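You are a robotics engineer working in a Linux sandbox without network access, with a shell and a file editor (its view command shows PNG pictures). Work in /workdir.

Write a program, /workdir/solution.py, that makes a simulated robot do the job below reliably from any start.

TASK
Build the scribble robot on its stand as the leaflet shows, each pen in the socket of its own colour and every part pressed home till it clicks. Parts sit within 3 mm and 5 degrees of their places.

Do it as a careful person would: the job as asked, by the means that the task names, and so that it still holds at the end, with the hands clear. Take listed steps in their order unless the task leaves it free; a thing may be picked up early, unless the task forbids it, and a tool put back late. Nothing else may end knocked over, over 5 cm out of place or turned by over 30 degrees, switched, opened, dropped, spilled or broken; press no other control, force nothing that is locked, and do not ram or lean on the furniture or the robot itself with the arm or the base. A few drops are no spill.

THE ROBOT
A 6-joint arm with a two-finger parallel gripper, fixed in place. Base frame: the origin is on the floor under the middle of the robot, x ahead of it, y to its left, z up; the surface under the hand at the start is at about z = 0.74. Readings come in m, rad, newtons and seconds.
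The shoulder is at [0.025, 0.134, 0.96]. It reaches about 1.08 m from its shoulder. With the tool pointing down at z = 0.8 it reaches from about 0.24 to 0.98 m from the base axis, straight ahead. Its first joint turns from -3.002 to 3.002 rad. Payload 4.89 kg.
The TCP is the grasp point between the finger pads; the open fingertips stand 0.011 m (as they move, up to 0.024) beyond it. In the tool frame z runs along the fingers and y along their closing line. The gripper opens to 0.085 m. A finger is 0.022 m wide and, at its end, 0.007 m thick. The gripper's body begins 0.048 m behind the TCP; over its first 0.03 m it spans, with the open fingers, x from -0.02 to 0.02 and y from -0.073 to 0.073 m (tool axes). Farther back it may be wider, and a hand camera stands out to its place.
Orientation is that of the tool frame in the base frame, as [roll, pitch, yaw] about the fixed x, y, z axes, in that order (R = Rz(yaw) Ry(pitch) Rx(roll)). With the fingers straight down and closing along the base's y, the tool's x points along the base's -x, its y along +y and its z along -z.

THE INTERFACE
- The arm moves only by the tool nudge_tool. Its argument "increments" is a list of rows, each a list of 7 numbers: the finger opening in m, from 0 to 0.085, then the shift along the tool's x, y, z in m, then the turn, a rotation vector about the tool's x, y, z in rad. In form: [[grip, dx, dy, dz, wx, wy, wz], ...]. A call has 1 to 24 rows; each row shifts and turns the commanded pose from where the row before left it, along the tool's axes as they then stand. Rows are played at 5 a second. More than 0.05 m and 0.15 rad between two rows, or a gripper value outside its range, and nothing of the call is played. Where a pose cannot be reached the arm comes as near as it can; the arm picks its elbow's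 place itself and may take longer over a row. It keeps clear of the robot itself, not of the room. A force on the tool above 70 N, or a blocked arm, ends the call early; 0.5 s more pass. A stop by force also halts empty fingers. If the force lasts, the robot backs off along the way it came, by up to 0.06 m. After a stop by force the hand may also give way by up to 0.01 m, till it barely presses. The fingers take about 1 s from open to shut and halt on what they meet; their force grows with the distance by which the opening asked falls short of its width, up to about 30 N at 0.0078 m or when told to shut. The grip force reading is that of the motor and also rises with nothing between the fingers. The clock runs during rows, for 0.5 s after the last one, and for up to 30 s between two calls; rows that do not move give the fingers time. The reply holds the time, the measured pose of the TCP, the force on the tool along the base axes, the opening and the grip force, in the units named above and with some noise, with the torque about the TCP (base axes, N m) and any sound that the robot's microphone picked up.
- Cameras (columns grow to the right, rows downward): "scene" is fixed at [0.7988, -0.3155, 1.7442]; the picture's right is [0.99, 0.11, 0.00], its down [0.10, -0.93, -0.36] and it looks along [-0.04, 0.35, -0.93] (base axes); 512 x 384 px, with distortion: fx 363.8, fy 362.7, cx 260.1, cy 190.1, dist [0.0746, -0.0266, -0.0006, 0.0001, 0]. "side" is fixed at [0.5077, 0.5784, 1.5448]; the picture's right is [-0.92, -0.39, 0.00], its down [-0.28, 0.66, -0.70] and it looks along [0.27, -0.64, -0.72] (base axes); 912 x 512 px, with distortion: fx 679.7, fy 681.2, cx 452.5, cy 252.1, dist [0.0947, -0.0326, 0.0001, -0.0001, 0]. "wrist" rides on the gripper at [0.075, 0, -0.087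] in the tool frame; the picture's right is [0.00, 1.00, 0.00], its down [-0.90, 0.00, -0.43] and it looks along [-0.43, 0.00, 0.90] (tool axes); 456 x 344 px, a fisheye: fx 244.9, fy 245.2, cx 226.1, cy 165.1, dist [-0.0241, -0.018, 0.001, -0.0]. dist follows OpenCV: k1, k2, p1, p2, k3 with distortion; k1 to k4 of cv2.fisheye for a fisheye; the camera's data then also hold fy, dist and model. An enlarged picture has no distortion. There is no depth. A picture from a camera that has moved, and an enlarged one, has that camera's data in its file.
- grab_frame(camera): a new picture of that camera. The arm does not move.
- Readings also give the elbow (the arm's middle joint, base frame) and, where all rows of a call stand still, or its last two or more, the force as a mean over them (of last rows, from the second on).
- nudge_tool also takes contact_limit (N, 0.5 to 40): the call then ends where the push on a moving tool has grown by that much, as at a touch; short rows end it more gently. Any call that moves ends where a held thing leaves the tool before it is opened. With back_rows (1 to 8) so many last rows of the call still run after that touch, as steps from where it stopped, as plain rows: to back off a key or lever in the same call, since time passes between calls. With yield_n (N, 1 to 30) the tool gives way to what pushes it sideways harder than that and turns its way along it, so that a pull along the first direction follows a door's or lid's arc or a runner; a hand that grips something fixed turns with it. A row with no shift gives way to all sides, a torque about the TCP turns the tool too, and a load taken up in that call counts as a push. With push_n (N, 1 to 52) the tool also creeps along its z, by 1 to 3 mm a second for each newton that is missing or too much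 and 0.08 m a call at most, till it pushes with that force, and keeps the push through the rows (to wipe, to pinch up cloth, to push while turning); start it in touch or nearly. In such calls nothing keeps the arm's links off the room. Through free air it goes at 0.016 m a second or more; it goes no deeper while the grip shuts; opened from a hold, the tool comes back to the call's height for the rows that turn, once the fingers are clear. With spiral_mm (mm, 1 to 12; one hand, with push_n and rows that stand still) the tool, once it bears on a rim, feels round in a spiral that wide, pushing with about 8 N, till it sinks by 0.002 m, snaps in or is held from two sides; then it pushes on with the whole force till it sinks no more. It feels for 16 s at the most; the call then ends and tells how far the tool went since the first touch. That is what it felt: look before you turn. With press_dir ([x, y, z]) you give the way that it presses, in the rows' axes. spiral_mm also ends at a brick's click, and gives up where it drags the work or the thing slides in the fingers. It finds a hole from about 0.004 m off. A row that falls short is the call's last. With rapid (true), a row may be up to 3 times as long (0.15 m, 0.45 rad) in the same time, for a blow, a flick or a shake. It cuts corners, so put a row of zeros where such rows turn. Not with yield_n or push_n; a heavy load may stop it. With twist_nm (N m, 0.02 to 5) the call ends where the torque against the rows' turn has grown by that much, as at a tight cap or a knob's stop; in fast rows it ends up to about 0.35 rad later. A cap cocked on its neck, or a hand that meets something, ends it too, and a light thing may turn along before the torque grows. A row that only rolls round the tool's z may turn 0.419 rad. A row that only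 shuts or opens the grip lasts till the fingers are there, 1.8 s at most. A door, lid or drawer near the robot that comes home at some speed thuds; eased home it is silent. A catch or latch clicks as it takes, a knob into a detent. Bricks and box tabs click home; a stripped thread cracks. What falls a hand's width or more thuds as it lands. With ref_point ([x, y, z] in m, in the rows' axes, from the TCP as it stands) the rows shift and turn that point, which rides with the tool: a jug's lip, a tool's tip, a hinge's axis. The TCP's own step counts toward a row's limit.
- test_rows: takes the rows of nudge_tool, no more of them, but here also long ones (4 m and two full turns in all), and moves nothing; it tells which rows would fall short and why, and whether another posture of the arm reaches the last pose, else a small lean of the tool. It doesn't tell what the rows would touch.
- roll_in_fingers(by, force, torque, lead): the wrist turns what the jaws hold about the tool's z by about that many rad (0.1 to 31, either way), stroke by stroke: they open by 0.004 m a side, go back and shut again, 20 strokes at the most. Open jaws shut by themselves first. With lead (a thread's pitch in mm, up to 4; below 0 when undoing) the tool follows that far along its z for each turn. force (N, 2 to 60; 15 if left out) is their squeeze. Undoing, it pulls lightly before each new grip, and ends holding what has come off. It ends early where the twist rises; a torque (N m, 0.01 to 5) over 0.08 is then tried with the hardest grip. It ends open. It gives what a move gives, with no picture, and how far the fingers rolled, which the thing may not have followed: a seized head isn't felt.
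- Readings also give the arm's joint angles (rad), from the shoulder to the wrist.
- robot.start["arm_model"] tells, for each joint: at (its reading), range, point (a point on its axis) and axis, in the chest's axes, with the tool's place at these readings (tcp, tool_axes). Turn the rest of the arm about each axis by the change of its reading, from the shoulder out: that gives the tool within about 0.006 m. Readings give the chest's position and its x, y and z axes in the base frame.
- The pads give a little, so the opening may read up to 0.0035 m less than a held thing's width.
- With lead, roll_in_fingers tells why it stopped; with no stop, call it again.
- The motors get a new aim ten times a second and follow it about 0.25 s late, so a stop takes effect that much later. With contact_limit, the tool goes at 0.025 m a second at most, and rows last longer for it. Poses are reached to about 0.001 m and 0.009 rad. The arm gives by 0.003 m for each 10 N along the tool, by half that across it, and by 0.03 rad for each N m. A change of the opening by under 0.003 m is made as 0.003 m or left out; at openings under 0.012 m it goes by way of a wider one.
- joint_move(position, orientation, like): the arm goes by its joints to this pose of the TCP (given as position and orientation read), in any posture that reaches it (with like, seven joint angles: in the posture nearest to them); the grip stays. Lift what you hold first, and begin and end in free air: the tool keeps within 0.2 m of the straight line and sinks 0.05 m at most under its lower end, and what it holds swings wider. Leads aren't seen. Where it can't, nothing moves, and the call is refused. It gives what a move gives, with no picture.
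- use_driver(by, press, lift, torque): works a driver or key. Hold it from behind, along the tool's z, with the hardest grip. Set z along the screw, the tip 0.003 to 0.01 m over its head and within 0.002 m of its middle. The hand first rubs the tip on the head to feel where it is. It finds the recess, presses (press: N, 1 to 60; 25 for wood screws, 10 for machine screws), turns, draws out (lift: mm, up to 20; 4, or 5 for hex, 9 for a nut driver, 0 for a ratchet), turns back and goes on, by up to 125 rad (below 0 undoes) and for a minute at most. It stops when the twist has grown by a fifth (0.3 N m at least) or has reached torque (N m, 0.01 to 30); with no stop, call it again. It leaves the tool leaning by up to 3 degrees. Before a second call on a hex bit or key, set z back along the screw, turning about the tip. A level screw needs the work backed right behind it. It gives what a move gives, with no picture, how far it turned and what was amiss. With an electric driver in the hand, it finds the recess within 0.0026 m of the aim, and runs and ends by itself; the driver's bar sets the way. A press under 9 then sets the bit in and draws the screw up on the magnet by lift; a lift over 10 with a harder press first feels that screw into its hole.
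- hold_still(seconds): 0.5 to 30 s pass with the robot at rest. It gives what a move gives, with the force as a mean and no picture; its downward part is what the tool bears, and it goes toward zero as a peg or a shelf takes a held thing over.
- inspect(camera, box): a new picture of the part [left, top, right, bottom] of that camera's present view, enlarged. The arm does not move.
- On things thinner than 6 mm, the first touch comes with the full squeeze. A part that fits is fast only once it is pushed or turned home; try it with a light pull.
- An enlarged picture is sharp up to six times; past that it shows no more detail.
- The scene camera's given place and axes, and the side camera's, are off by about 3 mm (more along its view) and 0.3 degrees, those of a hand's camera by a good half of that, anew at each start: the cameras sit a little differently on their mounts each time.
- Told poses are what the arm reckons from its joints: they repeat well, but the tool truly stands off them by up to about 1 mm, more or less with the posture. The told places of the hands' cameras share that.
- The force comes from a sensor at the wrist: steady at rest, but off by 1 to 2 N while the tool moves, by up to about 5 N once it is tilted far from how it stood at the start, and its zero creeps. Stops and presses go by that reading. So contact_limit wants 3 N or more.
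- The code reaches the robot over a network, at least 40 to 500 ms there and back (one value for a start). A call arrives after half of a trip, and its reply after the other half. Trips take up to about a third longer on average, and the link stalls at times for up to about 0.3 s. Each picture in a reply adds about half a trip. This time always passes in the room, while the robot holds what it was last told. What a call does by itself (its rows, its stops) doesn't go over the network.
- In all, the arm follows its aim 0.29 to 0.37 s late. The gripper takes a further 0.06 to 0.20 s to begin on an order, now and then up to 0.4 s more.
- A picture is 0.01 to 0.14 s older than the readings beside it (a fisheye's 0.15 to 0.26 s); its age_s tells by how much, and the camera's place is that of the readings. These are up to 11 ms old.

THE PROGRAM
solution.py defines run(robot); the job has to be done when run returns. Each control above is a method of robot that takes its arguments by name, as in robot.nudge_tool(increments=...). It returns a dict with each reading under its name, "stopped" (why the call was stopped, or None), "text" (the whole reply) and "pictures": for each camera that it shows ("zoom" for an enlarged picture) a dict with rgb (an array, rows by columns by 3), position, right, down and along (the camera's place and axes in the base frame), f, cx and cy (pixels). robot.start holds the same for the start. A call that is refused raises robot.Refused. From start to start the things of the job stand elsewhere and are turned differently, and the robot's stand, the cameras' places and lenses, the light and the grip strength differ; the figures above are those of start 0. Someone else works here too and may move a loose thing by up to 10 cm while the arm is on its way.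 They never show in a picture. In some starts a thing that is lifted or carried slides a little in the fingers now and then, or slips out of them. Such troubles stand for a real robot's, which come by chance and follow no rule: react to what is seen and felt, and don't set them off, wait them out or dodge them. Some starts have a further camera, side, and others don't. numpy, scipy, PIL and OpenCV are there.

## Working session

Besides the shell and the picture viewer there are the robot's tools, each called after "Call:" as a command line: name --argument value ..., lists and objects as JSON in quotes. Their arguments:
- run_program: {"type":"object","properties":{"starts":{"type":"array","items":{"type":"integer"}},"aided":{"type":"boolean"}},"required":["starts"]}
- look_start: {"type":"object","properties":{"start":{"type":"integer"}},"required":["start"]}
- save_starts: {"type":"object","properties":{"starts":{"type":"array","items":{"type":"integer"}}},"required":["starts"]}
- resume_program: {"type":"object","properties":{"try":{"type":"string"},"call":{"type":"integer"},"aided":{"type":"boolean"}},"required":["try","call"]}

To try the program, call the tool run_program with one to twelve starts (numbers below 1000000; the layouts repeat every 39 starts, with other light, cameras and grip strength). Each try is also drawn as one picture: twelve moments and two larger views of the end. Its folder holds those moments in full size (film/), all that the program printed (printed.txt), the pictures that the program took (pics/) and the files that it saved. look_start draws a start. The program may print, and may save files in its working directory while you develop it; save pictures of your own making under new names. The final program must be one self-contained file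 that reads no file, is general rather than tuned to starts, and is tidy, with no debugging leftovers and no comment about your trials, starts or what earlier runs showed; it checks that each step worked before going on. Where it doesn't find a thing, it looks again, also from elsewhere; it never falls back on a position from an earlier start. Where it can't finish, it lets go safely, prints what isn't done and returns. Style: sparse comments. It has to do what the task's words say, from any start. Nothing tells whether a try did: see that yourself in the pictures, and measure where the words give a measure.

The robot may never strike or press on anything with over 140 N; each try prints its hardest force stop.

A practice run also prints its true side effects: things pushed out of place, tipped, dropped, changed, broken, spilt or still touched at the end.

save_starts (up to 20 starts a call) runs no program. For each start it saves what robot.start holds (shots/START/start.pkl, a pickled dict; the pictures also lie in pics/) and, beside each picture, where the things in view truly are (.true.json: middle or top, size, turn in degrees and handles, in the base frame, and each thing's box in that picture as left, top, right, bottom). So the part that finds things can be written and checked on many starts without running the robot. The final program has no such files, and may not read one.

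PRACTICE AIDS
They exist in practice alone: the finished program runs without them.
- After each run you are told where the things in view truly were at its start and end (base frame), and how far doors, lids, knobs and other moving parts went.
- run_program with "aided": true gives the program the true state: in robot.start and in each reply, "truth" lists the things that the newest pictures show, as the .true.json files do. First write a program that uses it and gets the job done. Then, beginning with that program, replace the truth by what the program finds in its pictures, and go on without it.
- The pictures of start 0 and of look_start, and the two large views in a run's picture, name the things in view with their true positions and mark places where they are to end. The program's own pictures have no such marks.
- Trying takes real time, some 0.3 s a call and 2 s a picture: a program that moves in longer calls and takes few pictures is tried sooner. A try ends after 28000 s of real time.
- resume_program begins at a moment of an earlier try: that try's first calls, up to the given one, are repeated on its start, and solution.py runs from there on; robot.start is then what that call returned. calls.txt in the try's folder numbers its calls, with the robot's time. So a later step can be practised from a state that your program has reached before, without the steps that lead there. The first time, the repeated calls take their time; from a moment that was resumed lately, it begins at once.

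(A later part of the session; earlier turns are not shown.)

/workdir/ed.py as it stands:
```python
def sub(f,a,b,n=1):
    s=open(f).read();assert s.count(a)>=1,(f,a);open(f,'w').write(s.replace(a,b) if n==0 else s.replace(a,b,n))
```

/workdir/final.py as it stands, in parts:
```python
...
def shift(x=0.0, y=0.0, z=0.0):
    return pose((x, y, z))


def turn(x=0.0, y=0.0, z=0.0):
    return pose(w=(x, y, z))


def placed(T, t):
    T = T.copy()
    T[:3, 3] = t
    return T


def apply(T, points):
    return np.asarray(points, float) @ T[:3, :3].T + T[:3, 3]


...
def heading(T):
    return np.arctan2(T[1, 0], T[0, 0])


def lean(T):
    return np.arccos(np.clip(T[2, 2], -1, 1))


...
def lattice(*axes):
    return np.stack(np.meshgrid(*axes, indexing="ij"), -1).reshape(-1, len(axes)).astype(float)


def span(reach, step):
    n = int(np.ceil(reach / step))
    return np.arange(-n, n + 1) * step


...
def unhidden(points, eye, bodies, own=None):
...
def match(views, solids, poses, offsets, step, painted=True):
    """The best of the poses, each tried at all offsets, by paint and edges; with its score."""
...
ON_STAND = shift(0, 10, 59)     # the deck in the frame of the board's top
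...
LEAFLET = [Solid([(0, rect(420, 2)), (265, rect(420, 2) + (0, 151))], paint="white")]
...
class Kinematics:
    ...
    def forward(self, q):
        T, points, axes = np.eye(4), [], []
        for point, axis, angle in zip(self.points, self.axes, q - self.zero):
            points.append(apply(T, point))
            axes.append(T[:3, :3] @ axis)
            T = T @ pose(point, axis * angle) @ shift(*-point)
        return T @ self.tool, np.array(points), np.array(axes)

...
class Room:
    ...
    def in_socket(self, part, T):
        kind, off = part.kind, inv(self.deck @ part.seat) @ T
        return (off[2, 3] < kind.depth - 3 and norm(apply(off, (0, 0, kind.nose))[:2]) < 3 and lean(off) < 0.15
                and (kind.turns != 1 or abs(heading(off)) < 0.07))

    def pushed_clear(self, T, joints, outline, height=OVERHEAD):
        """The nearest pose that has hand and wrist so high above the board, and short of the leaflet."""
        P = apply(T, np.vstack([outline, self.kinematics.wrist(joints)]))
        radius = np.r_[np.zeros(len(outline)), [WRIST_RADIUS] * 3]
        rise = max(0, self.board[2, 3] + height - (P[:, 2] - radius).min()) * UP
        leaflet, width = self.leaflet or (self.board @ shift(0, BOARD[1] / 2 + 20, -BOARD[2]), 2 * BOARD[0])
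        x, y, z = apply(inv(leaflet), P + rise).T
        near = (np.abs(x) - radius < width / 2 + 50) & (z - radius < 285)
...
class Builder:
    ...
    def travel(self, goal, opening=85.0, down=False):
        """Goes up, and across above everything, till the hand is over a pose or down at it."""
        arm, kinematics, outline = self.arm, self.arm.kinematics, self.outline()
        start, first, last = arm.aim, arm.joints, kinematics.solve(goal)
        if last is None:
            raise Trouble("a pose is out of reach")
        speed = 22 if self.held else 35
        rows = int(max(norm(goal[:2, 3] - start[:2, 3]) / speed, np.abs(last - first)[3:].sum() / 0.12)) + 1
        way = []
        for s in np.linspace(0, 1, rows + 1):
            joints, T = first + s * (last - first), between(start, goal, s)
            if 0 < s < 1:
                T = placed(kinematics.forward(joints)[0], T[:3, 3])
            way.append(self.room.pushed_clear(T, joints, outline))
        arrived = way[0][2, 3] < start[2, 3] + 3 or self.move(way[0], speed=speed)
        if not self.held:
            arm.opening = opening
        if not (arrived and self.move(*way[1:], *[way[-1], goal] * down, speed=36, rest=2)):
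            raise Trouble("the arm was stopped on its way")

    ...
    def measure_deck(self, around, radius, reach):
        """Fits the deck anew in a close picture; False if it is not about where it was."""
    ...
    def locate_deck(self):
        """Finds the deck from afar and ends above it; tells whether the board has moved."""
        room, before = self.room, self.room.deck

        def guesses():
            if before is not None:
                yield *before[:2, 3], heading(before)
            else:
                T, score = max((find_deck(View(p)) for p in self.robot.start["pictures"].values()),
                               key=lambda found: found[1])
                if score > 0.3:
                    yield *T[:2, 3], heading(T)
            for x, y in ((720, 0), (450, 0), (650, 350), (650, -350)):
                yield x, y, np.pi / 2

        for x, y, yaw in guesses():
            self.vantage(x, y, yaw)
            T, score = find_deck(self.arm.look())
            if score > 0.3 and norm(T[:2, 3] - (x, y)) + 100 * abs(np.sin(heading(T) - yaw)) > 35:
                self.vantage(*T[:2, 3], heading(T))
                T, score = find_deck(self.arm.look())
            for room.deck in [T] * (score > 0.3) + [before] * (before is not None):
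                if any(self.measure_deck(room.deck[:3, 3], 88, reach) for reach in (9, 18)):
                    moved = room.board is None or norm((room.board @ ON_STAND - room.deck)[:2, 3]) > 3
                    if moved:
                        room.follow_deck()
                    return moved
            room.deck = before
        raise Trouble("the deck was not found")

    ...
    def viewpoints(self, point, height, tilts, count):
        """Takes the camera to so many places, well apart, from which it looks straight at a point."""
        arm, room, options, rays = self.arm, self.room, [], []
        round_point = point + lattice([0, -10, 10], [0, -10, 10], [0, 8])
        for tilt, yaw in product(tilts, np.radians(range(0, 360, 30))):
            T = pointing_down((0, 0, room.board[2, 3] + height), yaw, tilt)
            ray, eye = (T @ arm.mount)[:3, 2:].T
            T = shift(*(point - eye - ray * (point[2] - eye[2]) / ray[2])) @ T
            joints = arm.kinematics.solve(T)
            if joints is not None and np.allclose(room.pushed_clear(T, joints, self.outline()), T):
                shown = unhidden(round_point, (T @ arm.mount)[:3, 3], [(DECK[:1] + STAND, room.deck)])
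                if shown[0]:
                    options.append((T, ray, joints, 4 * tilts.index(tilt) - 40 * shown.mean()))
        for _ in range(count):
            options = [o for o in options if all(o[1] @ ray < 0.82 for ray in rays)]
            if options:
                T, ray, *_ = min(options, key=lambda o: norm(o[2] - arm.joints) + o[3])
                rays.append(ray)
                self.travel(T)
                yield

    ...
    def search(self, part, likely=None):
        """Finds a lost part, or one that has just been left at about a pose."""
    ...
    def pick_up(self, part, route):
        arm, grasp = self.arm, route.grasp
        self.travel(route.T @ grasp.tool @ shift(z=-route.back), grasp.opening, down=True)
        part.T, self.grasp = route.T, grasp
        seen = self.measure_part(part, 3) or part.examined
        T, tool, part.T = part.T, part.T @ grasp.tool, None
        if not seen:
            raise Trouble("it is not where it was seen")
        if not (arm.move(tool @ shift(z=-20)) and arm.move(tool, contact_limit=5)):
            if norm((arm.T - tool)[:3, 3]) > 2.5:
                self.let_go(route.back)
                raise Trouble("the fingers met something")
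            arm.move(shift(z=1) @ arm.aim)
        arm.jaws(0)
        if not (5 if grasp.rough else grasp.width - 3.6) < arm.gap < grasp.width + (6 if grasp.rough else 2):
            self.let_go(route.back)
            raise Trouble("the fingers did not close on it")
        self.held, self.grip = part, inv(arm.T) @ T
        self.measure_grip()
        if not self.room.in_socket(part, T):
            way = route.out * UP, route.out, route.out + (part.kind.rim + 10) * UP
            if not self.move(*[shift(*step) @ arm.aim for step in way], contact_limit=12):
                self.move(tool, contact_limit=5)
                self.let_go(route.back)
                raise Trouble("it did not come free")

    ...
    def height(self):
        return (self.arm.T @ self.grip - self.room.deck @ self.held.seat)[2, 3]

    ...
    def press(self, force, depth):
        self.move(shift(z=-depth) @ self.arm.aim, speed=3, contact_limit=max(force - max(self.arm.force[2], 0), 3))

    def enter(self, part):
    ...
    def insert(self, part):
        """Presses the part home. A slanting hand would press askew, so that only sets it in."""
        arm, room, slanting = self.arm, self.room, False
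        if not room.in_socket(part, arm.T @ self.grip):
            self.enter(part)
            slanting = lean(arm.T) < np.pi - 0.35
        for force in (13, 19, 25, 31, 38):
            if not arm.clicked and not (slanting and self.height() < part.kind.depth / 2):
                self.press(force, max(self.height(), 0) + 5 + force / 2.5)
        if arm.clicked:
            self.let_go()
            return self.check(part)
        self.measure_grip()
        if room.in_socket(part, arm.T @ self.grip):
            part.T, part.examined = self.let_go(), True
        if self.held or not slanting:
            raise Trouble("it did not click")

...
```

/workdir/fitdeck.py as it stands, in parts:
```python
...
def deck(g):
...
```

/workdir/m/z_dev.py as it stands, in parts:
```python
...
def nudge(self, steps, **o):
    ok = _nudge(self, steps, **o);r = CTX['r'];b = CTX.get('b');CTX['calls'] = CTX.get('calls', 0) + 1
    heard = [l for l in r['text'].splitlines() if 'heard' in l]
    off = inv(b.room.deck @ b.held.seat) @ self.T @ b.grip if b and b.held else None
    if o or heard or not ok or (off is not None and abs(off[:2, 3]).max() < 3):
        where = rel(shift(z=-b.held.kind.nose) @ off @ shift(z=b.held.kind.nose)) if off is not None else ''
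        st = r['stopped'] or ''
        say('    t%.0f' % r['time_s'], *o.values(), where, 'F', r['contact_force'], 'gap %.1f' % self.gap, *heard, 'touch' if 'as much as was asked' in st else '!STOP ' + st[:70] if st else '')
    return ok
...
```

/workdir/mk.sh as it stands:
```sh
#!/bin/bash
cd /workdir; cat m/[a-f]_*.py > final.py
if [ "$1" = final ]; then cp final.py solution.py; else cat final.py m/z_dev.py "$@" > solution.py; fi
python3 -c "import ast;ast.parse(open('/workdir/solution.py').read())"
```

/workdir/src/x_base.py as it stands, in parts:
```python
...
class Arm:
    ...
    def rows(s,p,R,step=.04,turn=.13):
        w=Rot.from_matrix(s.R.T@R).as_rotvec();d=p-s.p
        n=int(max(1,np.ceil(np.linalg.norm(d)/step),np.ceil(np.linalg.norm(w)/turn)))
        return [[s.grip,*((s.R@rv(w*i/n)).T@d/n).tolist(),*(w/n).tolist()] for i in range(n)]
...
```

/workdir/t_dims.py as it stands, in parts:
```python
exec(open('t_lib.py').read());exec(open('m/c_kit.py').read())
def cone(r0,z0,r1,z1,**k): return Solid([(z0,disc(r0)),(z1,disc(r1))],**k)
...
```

```bash
cd /workdir && awk '/#152 EXAMINE/,/#175/' runs/024_start60/trace.txt | cut -c1-180 | head -70; grep -A11 "== survey" runs/024_start60/trace.txt
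```

```text
  #152 EXAMINE [ 162. -102.    7.] n 3 low 0.1 score 0.89 [ 161.73 -101.77    8.75] axis [ 0.7  -0.71  0.03] cpu 12.1
== advance purple pen t1058 call 470
  plan direct  w 16.0 30.0 tips [ 2.7 -0.  81.8] tilt 48/40 back 45 out [0. 0. 0.] cpu 0.3
  #153 purple pen sc 0.83 sh 0.96  on board [ 99.88 -38.31   5.82] [ 98.7 -41.3 102. ]
    t1078 5  F [2.9, -0.1, -0.6] gap 30.9 
  #154 grip 0.82/0.92 0.84/0.89 d [ 0.04 -0.16 -0.03] [ 0.5 -0.1  0.2] 
    t1083 12 [ 91.79 140.46  56.56] [ -99.7  -40.1 -102.7] F [2.3, -0.3, -0.9] gap 15.6 
== insert purple pen t1083 call 477
    t1092 [ -1.07   0.08 120.49] [-0.1  0.1 -0.2] F [1.0, -0.4, 0.3] gap 15.6 
  #155 deck  sc 0.38 sh 0.94  d [-0.28  0.19 -0.12] [-0.   0.1 -0.1]
  #156 grip 0.81/0.84 0.81/0.85 d [-0.02 -0.17 -0.05] [0.1 0.  0.1] 
    t1095 [-1.13  0.1  75.29] [-0.1  0.1  0.1] F [0.4, -0.3, 0.3] gap 15.6 
  #157 deck  sc 0.34 sh 0.94  d [-0.15 -0.04 -0.08] [0. 0. 0.]
  #158 grip 0.83/0.88 0.83/0.88 d [-0.01 -0.03 -0.03] [0.1 0.  0. ] 
    t1097 [-1.29  0.56 72.61] [0.1 0.1 0. ] F [0.4, -0.1, 0.4] gap 15.6 
    t1098 [-0.53 -0.55 72.31] [0.  0.1 0.1] F [0.7, 0.3, 0.4] gap 15.6 
    t1099 [-0.3   0.37 72.41] [0.  0.1 0.1] F [0.9, 0.2, 0.6] gap 15.6 
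    t1103 4 [-0.55 -0.01  1.31] [0.1 0.1 0. ] F [0.5, -0.5, 0.9] gap 15.6 touch
  #159 grip 0.70/0.79 0.75/0.85 d [-1.67 -0.22 -0.15] [-0.  -4.7  0. ] !SLID purple pen
!! TROUBLE in insert it did not click
== locate_deck t1103 call 490
  #161 deck  sc 0.67 sh 0.96  d [-0.85 -0.46 -0.21] [ 0.   0.  -2.4]
  leaflet None
== put_aside purple pen t1110 call 494
== lay_down purple pen t1110 call 494
  #162 grip 0.71/0.62 0.85/0.88 d [ 0.98  0.38 -0.  ] [-0.3  3.7  0.2] !SLID purple pen
    t1122 4 [ 93.24 140.25   6.35] [-101.3  -41.2 -101.4] F [2.9, -0.3, 0.6] gap 15.6 touch
== search purple pen t1125 call 501
  #165 EXAMINE [ 162. -103.    8.] n 3 low 0.2 score 0.88 [ 161.   -103.29    8.83] axis [ 0.71 -0.71  0.03] cpu 12.7
== advance purple pen t1142 call 509
  plan direct  w 16.0 30.0 tips [ 2.7 -0.  81.8] tilt 48/40 back 45 out [0. 0. 0.] cpu 0.3
  #166 purple pen sc 0.82 sh 0.96  on board [ 98.43 -40.38   5.8 ] [ 98.9 -40.9 102.3]
    t1165 5  F [2.5, -0.4, -0.2] gap 30.3 
  #167 grip 0.74/0.79 0.82/0.87 d [ 0.63 -0.91 -0.05] [ 1.3 -0.2  0.2] 
    t1171 12 [ 94.46 139.18  57.26] [ -98.6  -41.3 -101.7] F [2.6, 0.4, -0.5] gap 15.6 
== insert purple pen t1171 call 517
    t1180 [ -1.03   0.85 121.15] [-0.4 -0.1  0. ] F [1.2, -0.1, 0.0] gap 15.6 
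  #168 deck  sc 0.37 sh 0.93  d [-0.12  0.28 -0.15] [ 0.   0.1 -0.1]
  #169 grip 0.80/0.80 0.80/0.84 d [-0.03 -0.39 -0.21] [0.1 0.1 0.1] 
    t1182 [ 0.57 -0.37 76.12] [-0.2 -0.1 -0.3] F [0.8, -0.2, -0.5] gap 15.6 
  #170 deck  sc 0.34 sh 0.94  d [-0.33 -0.31  0.23] [-0. -0.  0.]
  #171 grip 0.81/0.85 0.83/0.88 d [-0.02 -0.03 -0.03] [0.  0.1 0.1] 
    t1185 [-0.19 -1.03 72.71] [-0.2  0.1 -0.3] F [1.2, -0.2, 0.4] gap 15.6 
    t1186 [-0.11  0.31 72.61] [-0.2  0.1 -0.3] F [1.2, 0.1, 0.2] gap 15.6 
    t1190 4 [-0.09  0.15  1.31] [-0.2  0.1 -0.3] F [1.1, -0.9, 2.3] gap 15.6 touch
  #172 grip 0.71/0.76 0.77/0.77 d [ 0.01 -0.05 -0.25] [ 0.1 -0.   0.1] 
== advance purple pen t1193 call 531
  plan direct  w 16.0 30.0 tips [ 0. -0. 82.] tilt 1/0 back 45 out [0. 0. 0.] cpu 0.1
  #173 purple pen sc 0.84 sh 0.88  on board [-42.43  52.28   2.62] [  -0.6   -0.2 -149.7]
    t1203 5  F [0.5, -0.3, 0.1] gap 29.6 
  #174 grip 0.68/0.62 0.74/0.72 d [ 0.01 -1.2  -0.06] [0.3 0.1 0.1] 
== insert purple pen t1204 call 539
    t1206 12.5 [-0.72 -1.24  0.92] [ 0.2 -0.3 -0.2] F [0.2, 0.0, 1.1] gap 16.0 touch
    t1208 17.9 [-0.65 -0.96 -0.48] [ 0.1 -0.2 -0.3] F [-0.7, -0.1, -0.4] gap 16.0 heard: snap touch
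  #175 purple pen sc 0.85 sh 0.98  on board [-42.12  52.72   1.55] [  -0.2   -0.2 -149.4]
== survey t18 call 11
    motor [160. -80.   0.] [0. 0. 0.]
    weight [230.48 -80.     0.  ] [0. 0. 0.]
    switch [240.27  14.92   0.  ] [0. 0. 0.]
    first lamp [-164.92    9.08    0.  ] [0. 0. 0.]
    second lamp [-164.  -60.    0.] [0. 0. 0.]
    battery [165.08   9.56   0.  ] [0. 0. 0.]
    purple pen [-246.    -23.84    0.  ] [0. 0. 0.]
    green pen [-244.28   95.62    0.  ] [0. 0. 0.]
    blue pen [-244.16  -84.      0.  ] [0. 0. 0.]
    red pen [-244.16   36.16    0.  ] [0. 0. 0.]
== advance motor t26 call 15
```

```bash
cd /workdir && awk '/#26 EXAMINE/,/advance switch/' runs/024_start63/trace.txt | cut -c1-180 | head -70
```

```text
  #26 EXAMINE [ 80. -10.  53.] n 3 low -0.3 score 0.73 [ 81.98 -22.95   6.39] axis [0.07 0.01 1.  ] cpu 27.6
  plan direct  w 13.0 27.0 tips [23.9 -0.  14. ] tilt 4/0 back 45 out [0. 0. 0.] cpu 1.5
  #27 weight sc 0.70 sh 0.77  on board [ 81.18 -23.31 -10.16] [-0.8  3.9  0.1]
    t168 5  F [0.5, 0.1, 0.1] gap 27.2 
  #28 grip 0.75/0.75 0.80/0.81 d [ 0.06  0.53 -0.3 ] [-0.4 -0.2 -0.1] 
    t173 12 [ 82.53 -33.07 -70.92] [-1.2  3.6  0.1] F [-0.1, 0.2, -0.4] gap 12.7 
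== insert weight t173 call 75
    t177 [-0.53  0.37 35.84] [-0.1  0.4 -0. ] F [0.0, 0.1, 0.1] gap 12.7 
  #29 deck  sc 0.74 sh 0.98  d [ 0.67 -0.15 -0.08] [-0.1  0.   0. ]
  #30 grip 0.83/0.79 0.83/0.81 d [ 0.02 -0.03  0.02] [-0.3 -0.1 -0.1] 
    t180 [-1.07  0.52 13.41] [-0.   0.3 -0. ] F [-0.5, 0.6, 0.3] gap 12.7 
  #31 deck  sc 0.71 sh 0.98  d [ 0.01 -0.01 -0.02] [-0.  -0.1 -0. ]
  #32 grip 0.81/0.77 0.82/0.80 d [ 0.   -0.09  0.03] [-0.3 -0.1 -0.2] 
    t183 [-0.95  0.55  9.93] [-0.3  0.2 -0.2] F [-0.3, 0.4, 0.1] gap 12.7 
    t184 [-0.03  0.33  9.83] [-0.3  0.2 -0.2] F [-0.7, 0.7, 0.3] gap 12.7 
    t186 4 [0.05 0.48 0.43] [-0.2  0.2 -0.2] F [-0.3, -0.1, 1.3] gap 12.7 touch
    t187 11.7 [ 0.39  0.59 -0.01] [-0.2  0.1 -0.2] F [-0.6, 0.3, 3.6] gap 12.7 touch
    t189 15.4 [ 0.6   0.66 -0.61] [-0.2  0.1 -0.2] F [-0.7, 0.3, 3.3] gap 12.7 touch
    t191 21.7 [ 1.01  0.85 -6.16] [ 0.   0.  -0.2] F [-0.7, 0.7, 23.4] gap 12.7 
    t193 7.600000000000001 [  1.03   0.97 -23.86] [-0.1  0.  -0.2] F [-0.4, 0.8, 22.9] gap 12.5 
    t195 15.100000000000001 [  1.19   0.99 -31.43] [-0.2 -0.2 -0.2] F [0.5, -1.7, 3.6] gap 12.5 touch
  #33 grip 0.26/0.16 0.48/0.00 d [-0.01 -0.57  0.51] [-0.  0.  0.] 
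!! TROUBLE in insert it did not click
== locate_deck t199 call 93
  #35 deck  sc 0.67 sh 0.97  d [-0.94  1.86  0.35] [0.  0.1 2.7]
  leaflet None
== advance weight t205 call 97
  plan direct  w 13.0 27.0 tips [23.9 -0.  15.5] tilt 0/0 back 45 out [0. 0. 0.] cpu 3.8
  #36 weight sc 0.04 sh 0.13  on board [-5.71 10.36 45.12] [-0.3 -0.1  2.2]
    t219 5  F [0.0, 0.3, 0.3] gap 26.7 
  #37 grip 0.29/0.14 0.42/0.25 d [-0.49 -1.48  6.22] [-0.1 -3.4 -0.1] !SLID weight
== insert weight t221 call 103
    t223 12.8 [  2.19  -1.28 -28.76] [-0.3 -3.8 -0.2] F [-0.4, 0.0, 0.3] gap 12.5 heard: snap touch
  #38 weight sc 0.59 sh 0.91  on board [ 0.63 10.72 76.34] [ 0.   0.1 -1.5]
== advance switch t226 call 107
```

```bash
cd /workdir && cat > t_press.py <<'EOF'
import re,glob,collections,numpy as np
out=collections.defaultdict(list)
for f in sorted(glob.glob('runs/02[0-9]*/trace.txt')):
    cur=None
    for l in open(f):
        if m:=re.match(r'== insert (.*) t\d',l): cur=m[1]
        elif l.startswith('=='): cur=None
        m=re.search(r't\d+ ([\d.]+) \[ *([-\d.]+) +([-\d.]+) +([-\d.]+) *\].*F \[(.*?)\] gap',l)
        if cur and m:
            h=float(m[4]);F=eval(m[5])
            if 'snap' in l: out[cur.split()[-1]].append((h,float(m[1])))
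            if h<-3 and abs(float(m[2]))<5: print(f.split('/')[1],cur,l.strip()[:140])
for k,v in out.items():
    v=np.array(v);print(k,len(v),'height',np.percentile(v[:,0],[0,10,50,100]),'limit',np.percentile(v[:,1],[0,50,90,100]))
EOF
python3 t_press.py
```

```text
021_start2 battery t525 38 [-0.15 -0.19 -9.78] [-1.5  0.6  0.4] F [-4.7, -3.7, 35.2] gap 26.4
021_start25 battery t626 13 [ 0.28  0.27 -3.07] [ 0.4 -0.  -0. ] F [-4.6, 4.5, -0.5] gap 26.4 touch
021_start25 battery t628 19 [ 0.31  0.5  -3.14] [0.5 0.2 0.2] F [-4.2, 5.2, 0.2] gap 26.4 touch
021_start25 battery t630 25 [ 0.38  0.49 -3.28] [ 0.8 -0.  -0.1] F [-3.2, 5.3, 2.2] gap 26.4 touch
021_start25 battery t632 31 [ 0.26  0.73 -3.9 ] [ 1.5 -0.2 -0. ] F [-4.6, 7.2, 27.4] gap 26.4
021_start25 battery t634 38 [ 0.17  1.15 -6.59] [ 2.2 -0.3  0.2] F [-8.2, 7.7, 46.6] gap 26.4
021_start25 battery t666 13 [ 0.02  0.28 -4.68] [-0.7 -1.9 -0.8] F [0.4, 0.3, 0.7] gap 17.2 touch
021_start25 battery t668 19 [ 0.16  0.29 -4.68] [-0.7 -1.9 -0.8] F [0.2, 0.3, 2.3] gap 17.2 touch
021_start25 battery t670 25 [ 0.31  0.4  -4.88] [-0.8 -2.  -0.8] F [-3.6, 0.8, 22.5] gap 17.5
021_start25 battery t671 31 [  1.29   0.23 -10.38] [-0.8 -2.7 -0.8] F [-4.5, -0.4, 35.2] gap 17.5
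021_start25 battery t673 38 [  1.66   0.22 -10.66] [-1.  -3.2 -0.9] F [-8.9, 0.9, 58.3] gap 17.5
021_start25 battery t698 13 [-0.28  0.23 -4.63] [-1.1 -1.8 -0.6] F [1.0, 0.6, 0.6] gap 17.5 touch
021_start25 battery t700 19 [-0.18  0.49 -4.63] [-1.1 -1.9 -0.6] F [0.5, 0.1, 1.2] gap 17.2 touch
021_start25 battery t702 25 [-0.08  0.61 -4.83] [-1.2 -1.9 -0.6] F [-3.9, 0.4, 23.2] gap 17.2
021_start25 battery t704 31 [ 0.99  0.7  -8.03] [-1.2 -2.2 -0.6] F [-8.4, -0.1, 39.5] gap 17.2
021_start25 battery t706 38 [ 1.37  0.72 -8.32] [-1.2 -2.3 -0.6] F [-13.1, 0.1, 62.4] gap 17.2
021_start25 battery t731 13 [ 0.18  0.22 -4.57] [-1.5 -1.9 -0.7] F [0.5, 0.0, 0.5] gap 17.2 touch
021_start25 battery t733 19 [ 0.18  0.22 -4.57] [-1.5 -1.9 -0.7] F [-0.1, -0.2, 2.6] gap 17.2 touch
021_start25 battery t735 25 [ 0.31  0.38 -4.77] [-1.5 -1.9 -0.7] F [-4.6, 0.2, 23.1] gap 17.2
021_start25 battery t736 31 [ 1.36  0.14 -8.87] [-1.4 -2.3 -0.7] F [-7.9, -2.2, 37.9] gap 17.2
021_start25 battery t738 38 [ 1.62  0.23 -9.17] [-1.4 -2.4 -0.7] F [-12.9, -1.7, 60.5] gap 17.2
021_start25 battery t764 13 [-0.44  0.4  -5.42] [-1.6 -1.7 -3.1] F [0.1, -0.8, 1.0] gap 17.2 touch
021_start25 battery t765 19 [-0.3   0.41 -5.42] [-1.6 -1.7 -3. ] F [-0.6, -0.8, 2.8] gap 17.2 touch
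021_start25 battery t767 25 [-0.23  0.58 -5.63] [-1.5 -1.7 -3.1] F [-4.8, -0.4, 23.6] gap 17.2
021_start25 battery t769 31 [ 0.44  0.73 -8.42] [-1.4 -2.1 -3. ] F [-8.4, -2.4, 42.0] gap 17.2
021_start25 battery t771 38 [ 0.58  0.75 -8.62] [-1.4 -2.1 -3. ] F [-13.4, -2.8, 63.0] gap 17.5
021_start25 battery t796 13 [ 0.04 -0.06 -4.35] [-1.4 -1.8 -0.4] F [0.8, -0.5, 0.9] gap 17.5 touch
021_start25 battery t798 19 [ 0.1   0.02 -4.45] [-1.4 -1.8 -0.4] F [0.0, -0.6, 2.7] gap 17.2 touch
021_start25 battery t799 25 [ 0.26  0.1  -4.64] [-1.4 -1.9 -0.4] F [-4.4, -0.2, 23.4] gap 17.2
021_start25 battery t801 31 [ 1.01  0.4  -7.93] [-1.3 -2.3 -0.4] F [-5.6, 0.5, 39.2] gap 17.2
021_start25 battery t803 38 [ 1.26  0.5  -8.23] [-1.2 -2.4 -0.3] F [-11.0, 0.4, 62.4] gap 17.2
021_start25 battery t828 13 [-0.05  0.46 -4.22] [-1.4 -1.9 -0.6] F [0.3, -0.6, 0.7] gap 17.2 touch
021_start25 battery t830 19 [ 0.06  0.76 -4.22] [-1.4 -1.9 -0.6] F [0.0, -0.3, 2.7] gap 17.2 touch
021_start25 battery t832 25 [ 0.09  0.83 -4.42] [-1.3 -2.  -0.6] F [-1.5, 0.4, 23.1] gap 17.2
021_start25 battery t834 31 [ 1.    1.   -6.92] [-1.1 -2.4 -0.5] F [-6.0, 0.6, 41.6] gap 17.2
021_start25 battery t835 38 [ 1.16  1.08 -7.22] [-1.1 -2.5 -0.6] F [-10.7, -1.5, 64.4] gap 17.2
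021_start25 battery t860 13 [-0.46 -0.52 -5.02] [-1.6 -1.6 -3.1] F [-0.1, -0.7, 0.3] gap 17.2 touch
021_start25 battery t862 19 [-0.46 -0.52 -5.02] [-1.6 -1.6 -3.1] F [-0.2, -0.6, 2.0] gap 17.2 touch
021_start25 battery t864 25 [-0.32 -0.39 -5.23] [-1.5 -1.6 -3. ] F [-4.4, -0.2, 22.8] gap 17.2
021_start25 battery t866 31 [  0.52  -0.66 -10.72] [-1.5 -2.  -3. ] F [-8.0, -3.1, 38.6] gap 17.2
021_start25 battery t868 38 [  0.75  -0.4  -10.92] [-1.4 -2.1 -3. ] F [-12.5, -3.2, 59.4] gap 17.5
021_start25 blue pen t1280 25 [ 0.4   1.56 -3.55] [ 0.5 -0.3 -0.3] F [-5.3, 0.3, 23.1] gap 16.0 heard: snap
021_start25 blue pen t1321 31 [ 2.92  4.15 -9.62] [ 3.1 -1.7 13.4] F [-2.0, -1.2, 31.4] gap 16.0
021_start25 blue pen t1323 38 [  2.95   4.75 -13.59] [ 3.4 -1.7 13.4] F [-6.4, -1.5, 48.6] gap 15.6
021_start32 battery t581 13 [-0.47  0.37 -3.14] [-0.5 -0.1  0.1] F [0.3, -0.3, 0.0] gap 17.3 touch
021_start32 battery t583 19 [-0.55  0.3  -3.24] [-0.5 -0.1  0.1] F [0.2, -0.4, 2.7] gap 17.3 touch
021_start32 battery t584 25 [-0.72  0.13 -3.33] [-0.6  0.   0.1] F [-4.0, 0.6, 22.4] gap 17.3
021_start32 battery t586 31 [-1.65 -0.03 -7.33] [-0.6  0.2  0. ] F [-8.5, 0.9, 38.5] gap 17.3
021_start32 battery t588 38 [-1.94 -0.17 -7.63] [-0.6  0.2  0. ] F [-12.2, 1.8, 58.9] gap 17.3
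021_start32 battery t615 25 [-0.56 -0.05 -3.01] [-0.2 -0.1  0.3] F [-4.4, 0.3, 22.7] gap 17.3
021_start32 battery t617 31 [-1.37 -0.18 -6.21] [-0.2  0.4  0.3] F [-5.7, -0.6, 38.8] gap 17.3
021_start32 battery t619 38 [-1.48 -0.35 -6.41] [-0.3  0.3  0.2] F [-10.5, 0.2, 61.0] gap 17.3
021_start32 battery t643 13 [-0.5  -0.37 -3.03] [-0.1 -0.2  0.1] F [0.0, -0.5, -0.3] gap 17.3 touch
021_start32 battery t645 19 [-0.62 -0.3  -3.03] [-0.1 -0.1  0.1] F [-0.3, -0.5, 2.1] gap 17.3 touch
021_start32 battery t646 25 [-0.69 -0.37 -3.13] [-0.1 -0.1  0.1] F [-4.4, 0.4, 22.7] gap 17.3
021_start32 battery t648 31 [-1.29 -0.64 -6.13] [-0.1  0.1  0.1] F [-8.9, 1.1, 40.9] gap 17.3
021_start32 battery t650 38 [-1.7  -0.71 -6.33] [-0.1  0.4  0.1] F [-13.1, -0.1, 61.1] gap 17.3
021_start32 battery t679 31 [-1.81 -0.51 -6.93] [-0.1  0.4 -0.4] F [-8.8, -1.0, 38.9] gap 17.3
021_start32 battery t681 38 [-1.83 -0.68 -7.13] [-0.2  0.3 -0.5] F [-13.4, 0.1, 59.4] gap 17.3
021_start32 battery t705 13 [-0.69  0.12 -3.47] [-0.  -0.1  0.6] F [0.6, -0.4, 0.3] gap 17.3 touch
021_start32 battery t707 19 [-0.86 -0.05 -3.47] [-0.1 -0.   0.6] F [-0.3, -0.3, 2.2] gap 17.3 touch
021_start32 battery t708 25 [-0.86 -0.19 -3.57] [-0.1 -0.   0.6] F [-4.2, 0.6, 23.1] gap 17.3
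021_start32 battery t710 31 [-1.75 -0.27 -7.37] [-0.1  0.3  0.5] F [-8.0, -1.2, 39.1] gap 17.3
021_start32 battery t712 38 [-1.9  -0.37 -7.67] [-0.2  0.3  0.5] F [-12.2, -0.4, 59.5] gap 17.3
021_start32 battery t736 13 [-0.69 -0.11 -3.38] [ 0.1 -0.   0.2] F [0.7, -0.8, 0.2] gap 17.5 touch
021_start32 battery t738 19 [-0.77 -0.04 -3.48] [ 0.1 -0.   0.2] F [0.2, -0.7, 2.3] gap 17.5 touch
021_start32 battery t739 25 [-0.76 -0.14 -3.58] [-0.  -0.   0.1] F [-4.2, -0.1, 22.9] gap 17.3
021_start32 battery t741 31 [-1.65 -0.26 -6.37] [0.1 0.2 0.1] F [-8.9, 1.3, 41.0] gap 17.3
021_start32 battery t743 38 [-1.77 -0.43 -6.67] [-0.   0.3 -0. ] F [-13.5, 2.4, 61.0] gap 17.3
021_start32 battery t770 25 [-0.64 -0.2  -3.08] [-0.  -0.2 -0. ] F [-4.7, -0.2, 22.3] gap 17.3
021_start32 battery t771 31 [-1.41 -0.25 -6.29] [ 0.1  0.2 -0. ] F [-8.3, -1.2, 38.2] gap 17.3
021_start32 battery t773 38 [-1.58 -0.32 -6.59] [ 0.1  0.3 -0.1] F [-13.1, -0.1, 60.0] gap 17.3
021_start32 battery t802 31 [-1.5  -0.52 -4.99] [-0.1  0.6 -0.2] F [-8.7, -0.9, 39.9] gap 17.3
021_start32 battery t803 38 [-1.67 -0.59 -5.28] [-0.1  0.7 -0.2] F [-13.8, 0.1, 62.0] gap 17.3
022_start34 blue pen t3806 30.3 [ 0.28 -1.51 -3.37] [-0.3  0.  -0.2] F [-1.9, 0.7, -3.7] gap 15.5 heard: snap touch
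024_start63 weight t191 21.7 [ 1.01  0.85 -6.16] [ 0.   0.  -0.2] F [-0.7, 0.7, 23.4] gap 12.7
024_start63 weight t193 7.600000000000001 [  1.03   0.97 -23.86] [-0.1  0.  -0.2] F [-0.4, 0.8, 22.9] gap 12.5
024_start63 weight t195 15.100000000000001 [  1.19   0.99 -31.43] [-0.2 -0.2 -0.2] F [0.5, -1.7, 3.6] gap 12.5 touch
024_start63 weight t223 12.8 [  2.19  -1.28 -28.76] [-0.3 -3.8 -0.2] F [-0.4, 0.0, 0.3] gap 12.5 heard: snap touch
motor 43 height [-1.2   -0.132  0.36   1.14 ] limit [11.4 13.  18.4 19. ]
weight 38 height [-28.76   -0.883  -0.095   5.57 ] limit [ 4.   12.85 13.   13.  ]
switch 40 height [-1.39  -0.647 -0.095  0.78 ] limit [17.2 23.  25.  25. ]
lamp 79 height [-2.24  -0.426  0.23   1.15 ] limit [13.  18.6 19.  23. ]
battery 35 height [-1.68  -0.658 -0.21   6.54 ] limit [12.5 19.  19.  24.8]
pen 157 height [-3.55 -0.3   0.16  3.35] limit [11.2 13.  17.9 38. ]
```

```bash
cd /workdir && cp -r m m_024 && ./mk.sh final && python3 - <<'EOF'
import ast,re,collections
s=open('final.py').read()
for i,l in enumerate(s.splitlines(),1):
    if len(l)>118: print(i,len(l),l)
t=ast.parse(s)
names=collections.Counter(re.findall(r'[A-Za-z_]\w*',s))
defs=set()
for n in ast.walk(t):
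    if isinstance(n,(ast.FunctionDef,ast.ClassDef)): defs.add(n.name)
    if isinstance(n,ast.alias): defs.add(n.asname or n.name)
    if isinstance(n,ast.Name) and isinstance(n.ctx,ast.Store): defs.add(n.id)
    if isinstance(n,ast.arg): defs.add(n.arg)
    if isinstance(n,ast.Attribute) and isinstance(n.ctx,ast.Store): defs.add(n.attr)
print([d for d in defs if names[d]<2])
for f in ast.walk(t):
    if isinstance(f,ast.FunctionDef):
        st={n.id for n in ast.walk(f) if isinstance(n,ast.Name) and isinstance(n.ctx,ast.Store)}|{a.arg for a in f.args.args}
        ld={n.id for n in ast.walk(f) if isinstance(n,ast.Name) and isinstance(n.ctx,ast.Load)}
        if st-ld-{'_','self'}: print(f.name,st-ld)
print(len(s.splitlines()))
EOF
```

```text
642 119     return match([view], LEAFLET, [T @ turn(z=a) for a in span(0.04, 0.01)], lattice(span(10, 2), span(10, 2), [0]), 3)
['run']
1563
```

```bash
cd /workdir && head -c 1500 runs/020_start14/calls.txt; echo; grep -h -A8 "== insert switch" runs/020_start14/trace.txt | head -3; python3 - <<'EOF'
import re,glob
for f in sorted(glob.glob('runs/02[0-4]*/trace.txt')):
    cur=None;rows=[]
    for l in open(f):
        if m:=re.match(r'== insert (.*) t\d',l): cur=m[1]
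        elif l.startswith('=='): cur=None
        m=re.search(r't\d+ ([\d.]+) \[ *([-\d.]+) +([-\d.]+) +([-\d.]+) *\].*F \[(.*?)\] gap',l)
        if cur=='switch' and m: rows.append('%s:%s/%s%s'%(m[1][:4],m[4],eval(m[5])[2],'*' if 'snap' in l else 't' if 'touch' in l else ''))
    print(f.split('/')[1],*rows[-4:])
EOF
```

```text
1 0.2 s grab_frame
2 7.2 s nudge_tool
3 7.5 s grab_frame
4 8.7 s inspect
5 11.7 s nudge_tool
6 12.0 s inspect
7 17.7 s nudge_tool
8 18.0 s inspect
9 21.2 s nudge_tool
10 21.5 s inspect
11 22.4 s inspect
12 26.9 s nudge_tool
13 27.2 s inspect
14 30.3 s nudge_tool
15 30.6 s inspect
16 39.7 s nudge_tool
17 40.0 s inspect
18 42.8 s nudge_tool
19 43.0 s inspect
20 44.5 s nudge_tool
21 46.2 s nudge_tool
22 48.1 s nudge_tool
23 48.4 s inspect
24 50.7 s nudge_tool
25 52.8 s nudge_tool
26 57.2 s nudge_tool
27 57.5 s grab_frame
28 58.9 s inspect
29 62.7 s nudge_tool
30 63.0 s grab_frame
31 67.3 s nudge_tool
32 67.7 s grab_frame
33 70.2 s nudge_tool
34 70.5 s inspect
35 74.8 s nudge_tool
36 75.1 s inspect
37 85.3 s nudge_tool
38 85.6 s inspect
39 87.0 s nudge_tool
40 88.7 s nudge_tool
41 90.7 s nudge_tool
42 91.0 s inspect
43 93.2 s nudge_tool
44 95.3 s nudge_tool
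45 101.0 s nudge_tool
46 102.7 s nudge_tool
47 103.0 s inspect
48 103.8 s inspect
49 106.4 s nudge_tool
50 106.7 s inspect
51 107.5 s inspect
52 109.5 s nudge_tool
53 110.8 s nudge_tool
54 112.1 s nudge_tool
55 113.5 s nudge_tool
56 114.8 s nudge_tool
57 116.6 s nudge_tool
58 118.3 s nudge_tool
59 120.1 s nudge_tool
60 121.4 s nudge_tool
61 121.7 s inspect
62 125.0 s nudge_tool
63 125.3 s inspect
64 128.1 s nudge_tool
65 128.4 s inspect
66 129.8 s nudge_tool
67 131.6 s nudge_tool
68 133.5 s nudge_tool
69 133.8 s inspect
70 136.1 s nudge_tool
71 138.0 s nudge_tool
72 141.7 s nudge_tool
73 142.0 s inspect
74 142.9 s inspect
75 1
== insert switch t178 call 94
    t190 [-0.28  0.45 60.73] [-0.3  0.2  0.2] F [1.1, 0.4, 0.6] gap 15.8 
  #35 deck  sc 0.58 sh 0.91  d [-0.52 -0.03  0.37] [-0.1  0.1 -0.1]
020_start1 4:1.21/1.5t 13:1.21/1.4t 19:1.21/1.4t 25:-0.09/1.8*
020_start14 4:7.5/0.5t 8:1.2/0.7 13:1.1/1.7t 19:0.4/0.1*
020_start18 4:7.61/-1.4t 8:1.21/-0.6 13:1.11/0.5t 19:0.01/-1.2*
020_start19 4:7.74/-0.9t 8:1.34/-0.4 13:1.32/0.5t 19:0.12/-1.9*
020_start20 8:1.36/1.3 13:1.36/1.4t 19:1.36/1.4t 25:0.26/1.3*
020_start21 4:1.36/0.9t 13:1.36/1.4t 19:1.36/1.8t 25:0.26/1.4*
020_start22 8:1.17/2.5 13:1.17/2.9t 19:1.17/2.4t 25:0.07/1.6*
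020_start23 4:0.98/1.5t 13:0.98/1.9t 19:-0.12/-0.4*
020_start28 4:7.83/-0.8t 8:1.23/0.5 13:1.23/1.7t 19:0.23/-0.2*
020_start36 4:1.04/1.7t 13:1.04/1.5t 19:-0.16/0.0*
020_start8 8:1.11/0.3 13:1.11/0.9t 19:1.01/1.0t 25:0.02/0.5*
020_start9 8:1.57/0.1 13:1.37/1.3t 19:1.27/1.6t 25:0.07/0.7*
021_start2 4:1.1/0.8t 13:1.1/1.2t 19:1.02/1.7t 25:-0.1/1.4*
021_start25 4:0.78/-0.2t 13:0.75/1.3t 19:-0.63/0.3*
021_start26 4:1.59/1.3t 13:1.59/1.6t 19:1.59/1.4t 25:0.29/0.9*
021_start29 4:8./-0.5t 8:1.7/0.9 13:1.7/1.4t 19:0.39/-0.5*
021_start32 4:0.62/-0.3t 13:0.49/-0.2t 19:0.25/-0.4t 25:-1.39/-0.5*
021_start4
021_start5
021_start7
022_start2 4:-0.26/8.0 12.5:0.05/0.6t 18.4:0.05/1.3t 23.7:-1.15/1.1*
022_start27 8:1.05/1.7 11.3:1.05/2.2t 16.8:1.05/2.1t 22.9:-0.35/0.8*
022_start30 4:1.13/1.6t 11.4:1.03/1.7t 17.3:1.03/1.9t 23.1:-0.07/1.4*
022_start33 4:1.11/0.4t 12.6:1.01/1.4t 17.6:0.11/-0.9*
022_start34
022_start4 4:1.22/1.2t 11.8:1.22/1.3t 17.7:1.22/1.8t 23.2:0.32/-0.1*
022_start5 4:8.03/-0.1t 8:1.53/0.1 12.9:1.33/1.8t 17.2:0.54/1.3*
022_start7 7.2:0.81/2.2 10.8:0.81/2.1t 16.9:0.81/2.1t 22.9:-0.37/2.0*
023_start41 7.8:0.82/1.0 13.0:0.97/0.8t 18.2:0.97/0.5t 24.5:-0.13/1.1*
023_start43 4:0.98/0.8t 12.2:0.98/1.4t 17.6:0.98/1.6t 23.4:-0.42/2.7*
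023_start46 8:0.78/-0.1 13:1.26/0.3t 18.7:1.26/2.1t 22.9:-0.14/0.5*
023_start50 8:1.24/0.9 12.1:1.14/1.8t 17.2:1.17/2.2t 22.8:-0.26/0.9*
023_start55 8:1.57/-2.3 13:1.29/0.0t 19.0:1.29/0.6t 24.4:0.09/0.0*
023_start58 4:0.44/0.5t 12.8:0.58/0.6t 18.4:0.58/0.9t 24.1:-0.42/0.6*
023_start63 7.8:0.66/0.3 12.7:0.66/1.9t 17.1:0.56/2.6t 22.4:-0.34/1.1*
023_start73 4:0.82/2.9t 11.7:0.71/1.9t 17.1:0.71/2.1t 22.9:-0.39/0.8*
024_start44 4:0.68/0.6t 12.4:0.58/0.9t 18.1:0.58/1.6t 23.4:-0.12/-0.6*
024_start49 8:0.13/0.5 13:0.39/0.9t 18.1:0.39/0.8t 24.2:-1.01/0.6*
024_start55 4:7.96/-0.7t 8:1.26/0.5 12.5:1.16/1.2t 17.8:-0.04/-0.3*
024_start60 4:0.6/1.0t 12.0:0.6/1.5t 17.5:0.5/3.2t 21.8:-0.8/1.6*
024_start63 8:1.03/1.3 12.9:1.08/0.8t 18.2:1.08/1.4t 23.6:0.18/-0.2*
024_start67 4:0.48/2.8t 11.9:0.71/1.6t 17.4:0.71/1.9t 23.1:-0.39/1.6*
024_start71 4:0.53/-0.6t 13:0.46/-0.1t 19:-0.55/-1.6*
024_start73 4:7.67/0.2t 7.8:1.47/2.5 10.5:1.47/1.7t 17.3:0.78/0.2*
```

```bash
cd /workdir && cat > /tmp/e1.py <<'EOF'
import sys;sys.path.insert(0,'/workdir')
from ed import sub
E,F,C='m/e_room.py','m/f_build.py','m/c_kit.py'
sub(E,'''        kind, off = part.kind, inv(self.deck @ part.seat) @ T
        return (off[2, 3] < kind.depth - 3 and norm(apply(off, (0, 0, kind.nose))[:2]) < 3 and lean(off) < 0.15
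                and (kind.turns != 1 or abs(heading(off)) < 0.07))
''','''        kind, off = part.kind, inv(self.deck @ part.seat) @ T
        inside = kind.depth - off[2, 3]
        at_mouth = apply(off, (0, 0, kind.nose + inside))
        turned = kind.turns == 1 and abs(heading(off)) > 0.07
        return inside > 3 and norm(at_mouth[:2]) < 3 and lean(off) < 0.15 and not turned

    def inward(self, T, most):
        """A pose shifted by up to so much toward the board's middle line, away from its edges."""
        y = apply(inv(self.board @ ON_STAND), T[:3, 3])[1]
        return shift(*np.clip(-y, -most, most) * self.board[:3, 1]) @ T
''')
sub(F,'''        speed = 22 if self.held else 35
        rows = int(max(norm(goal[:2, 3] - start[:2, 3]) / speed, np.abs(last - first)[3:].sum() / 0.12)) + 1
''','''        speed, length = 20 if self.held else 35, norm(goal[:2, 3] - start[:2, 3])
        rows = int(max(length / speed, np.abs(last - first)[3:].sum() / 0.12)) + 1
''')
sub(F,'''                T = placed(kinematics.forward(joints)[0], T[:3, 3])
''','''                T = placed(kinematics.forward(joints)[0], T[:3, 3])
            if self.held:
                T = self.room.inward(T, length * min(s, 1 - s))
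''')
sub(F,'''        """Presses the part home. A slanting hand would press askew, so that only sets it in."""
        arm, room, slanting = self.arm, self.room, False
        if not room.in_socket(part, arm.T @ self.grip):
            self.enter(part)
            slanting = lean(arm.T) < np.pi - 0.35
        for force in (13, 19, 25, 31, 38):
            if not arm.clicked and not (slanting and self.height() < part.kind.depth / 2):
                self.press(force, max(self.height(), 0) + 5 + force / 2.5)
''','''        """Presses the part home. A slanting or lopsided grasp would press askew, so that only sets it in."""
        arm, room, askew = self.arm, self.room, False
        if not room.in_socket(part, arm.T @ self.grip):
            self.enter(part)
            askew = lean(arm.T) < np.pi - 0.35 or norm(self.grasp.tool[:2, 3]) > 9
        for force in (13, 19, 25, 31, 38):
            if arm.clicked or self.height() < (part.kind.depth / 2 if askew else -5):
                break
            self.press(force, max(self.height(), 0) + 5 + force / 2.5)
''')
sub(F,"if self.held or not slanting:","if self.held or not askew:")
sub(F,'''            for room.deck in [T] * (score > 0.3) + [before] * (before is not None):
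                if any(self.measure_deck(room.deck[:3, 3], 88, reach) for reach in (9, 18)):
''','''            for deck in compress((T, before), (score > 0.3, before is not None)):
                room.deck = deck
                if any(self.measure_deck(deck[:3, 3], 88, reach) for reach in (9, 18)):
''')
sub(F,'round_point = point','nearby = point');sub(F,'unhidden(round_point,','unhidden(nearby,')
sub(F,'''        if not (5 if grasp.rough else grasp.width - 3.6) < arm.gap < grasp.width + (6 if grasp.rough else 2):
''','''        least, most = (5, grasp.width + 6) if grasp.rough else (grasp.width - 3.6, grasp.width + 2)
        if not least < arm.gap < most:
''')
sub(C,'''    return match([view], LEAFLET, [T @ turn(z=a) for a in span(0.04, 0.01)], lattice(span(10, 2), span(10, 2), [0]), 3)
''','''    poses = [T @ turn(z=a) for a in span(0.04, 0.01)]
    return match([view], LEAFLET, poses, lattice(span(10, 2), span(10, 2), [0]), 3)
''')
for f in ('m/b_fit.py','m/d_arm.py'):
    s=open(f).read();open(f,'w').write('\n\n'+s.lstrip('\n'))
sub('m/z_dev.py',"""'gap %.1f' % self.gap, *heard""","""'gap %.1f' % self.gap, 'ff %.0f' % r['finger_force'], *heard""")
EOF
python3 /tmp/e1.py && ./mk.sh && grep -n -B3 "^# -----" final.py | head -50
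```

```text
15-UP = np.array([0.0, 0.0, 1.0])
16-
17-
18:# ---------------------------------------------------------------- poses
--
87-    return np.arange(-n, n + 1) * step
88-
89-
90:# ---------------------------------------------------------------- shapes
--
251-    return (boxes[:, :1] + lattice([0, 1], [0, 1], [0, 1]) * (boxes[:, 1:] - boxes[:, :1])).reshape(-1, 3)
252-
253-
254:# ---------------------------------------------------------------- pictures
--
456-
457-
458-
459:# ---------------------------------------------------------------- the kit
--
619-    ]
620-
621-
622:# ---------------------------------------------------------------- finding things in pictures
--
720-    return refined(right_way_round(solids, views, T)) if kind in (BATTERY, WEIGHT) else (T, score)
721-
722-
723:# ---------------------------------------------------------------- the arm
--
844-
845-
846-
847:# ---------------------------------------------------------------- planning
--
1102-        return None
1103-
1104-
1105:# ---------------------------------------------------------------- the job
```

```bash
cd /workdir && python3 - <<'EOF'
import glob
for f in sorted(glob.glob('m/[a-f]_*.py')):
    s=open(f).read().strip('\n')+'\n'
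    open(f,'w').write(s if f.endswith('a_geom.py') else '\n\n'+s)
EOF
./mk.sh && grep -c "" final.py && python3 - <<'EOF'
import re
s=open('/workdir/final.py').read();print(len(re.findall(r'\n\n\n\n',s)))
EOF
```

```text
1576
0
```

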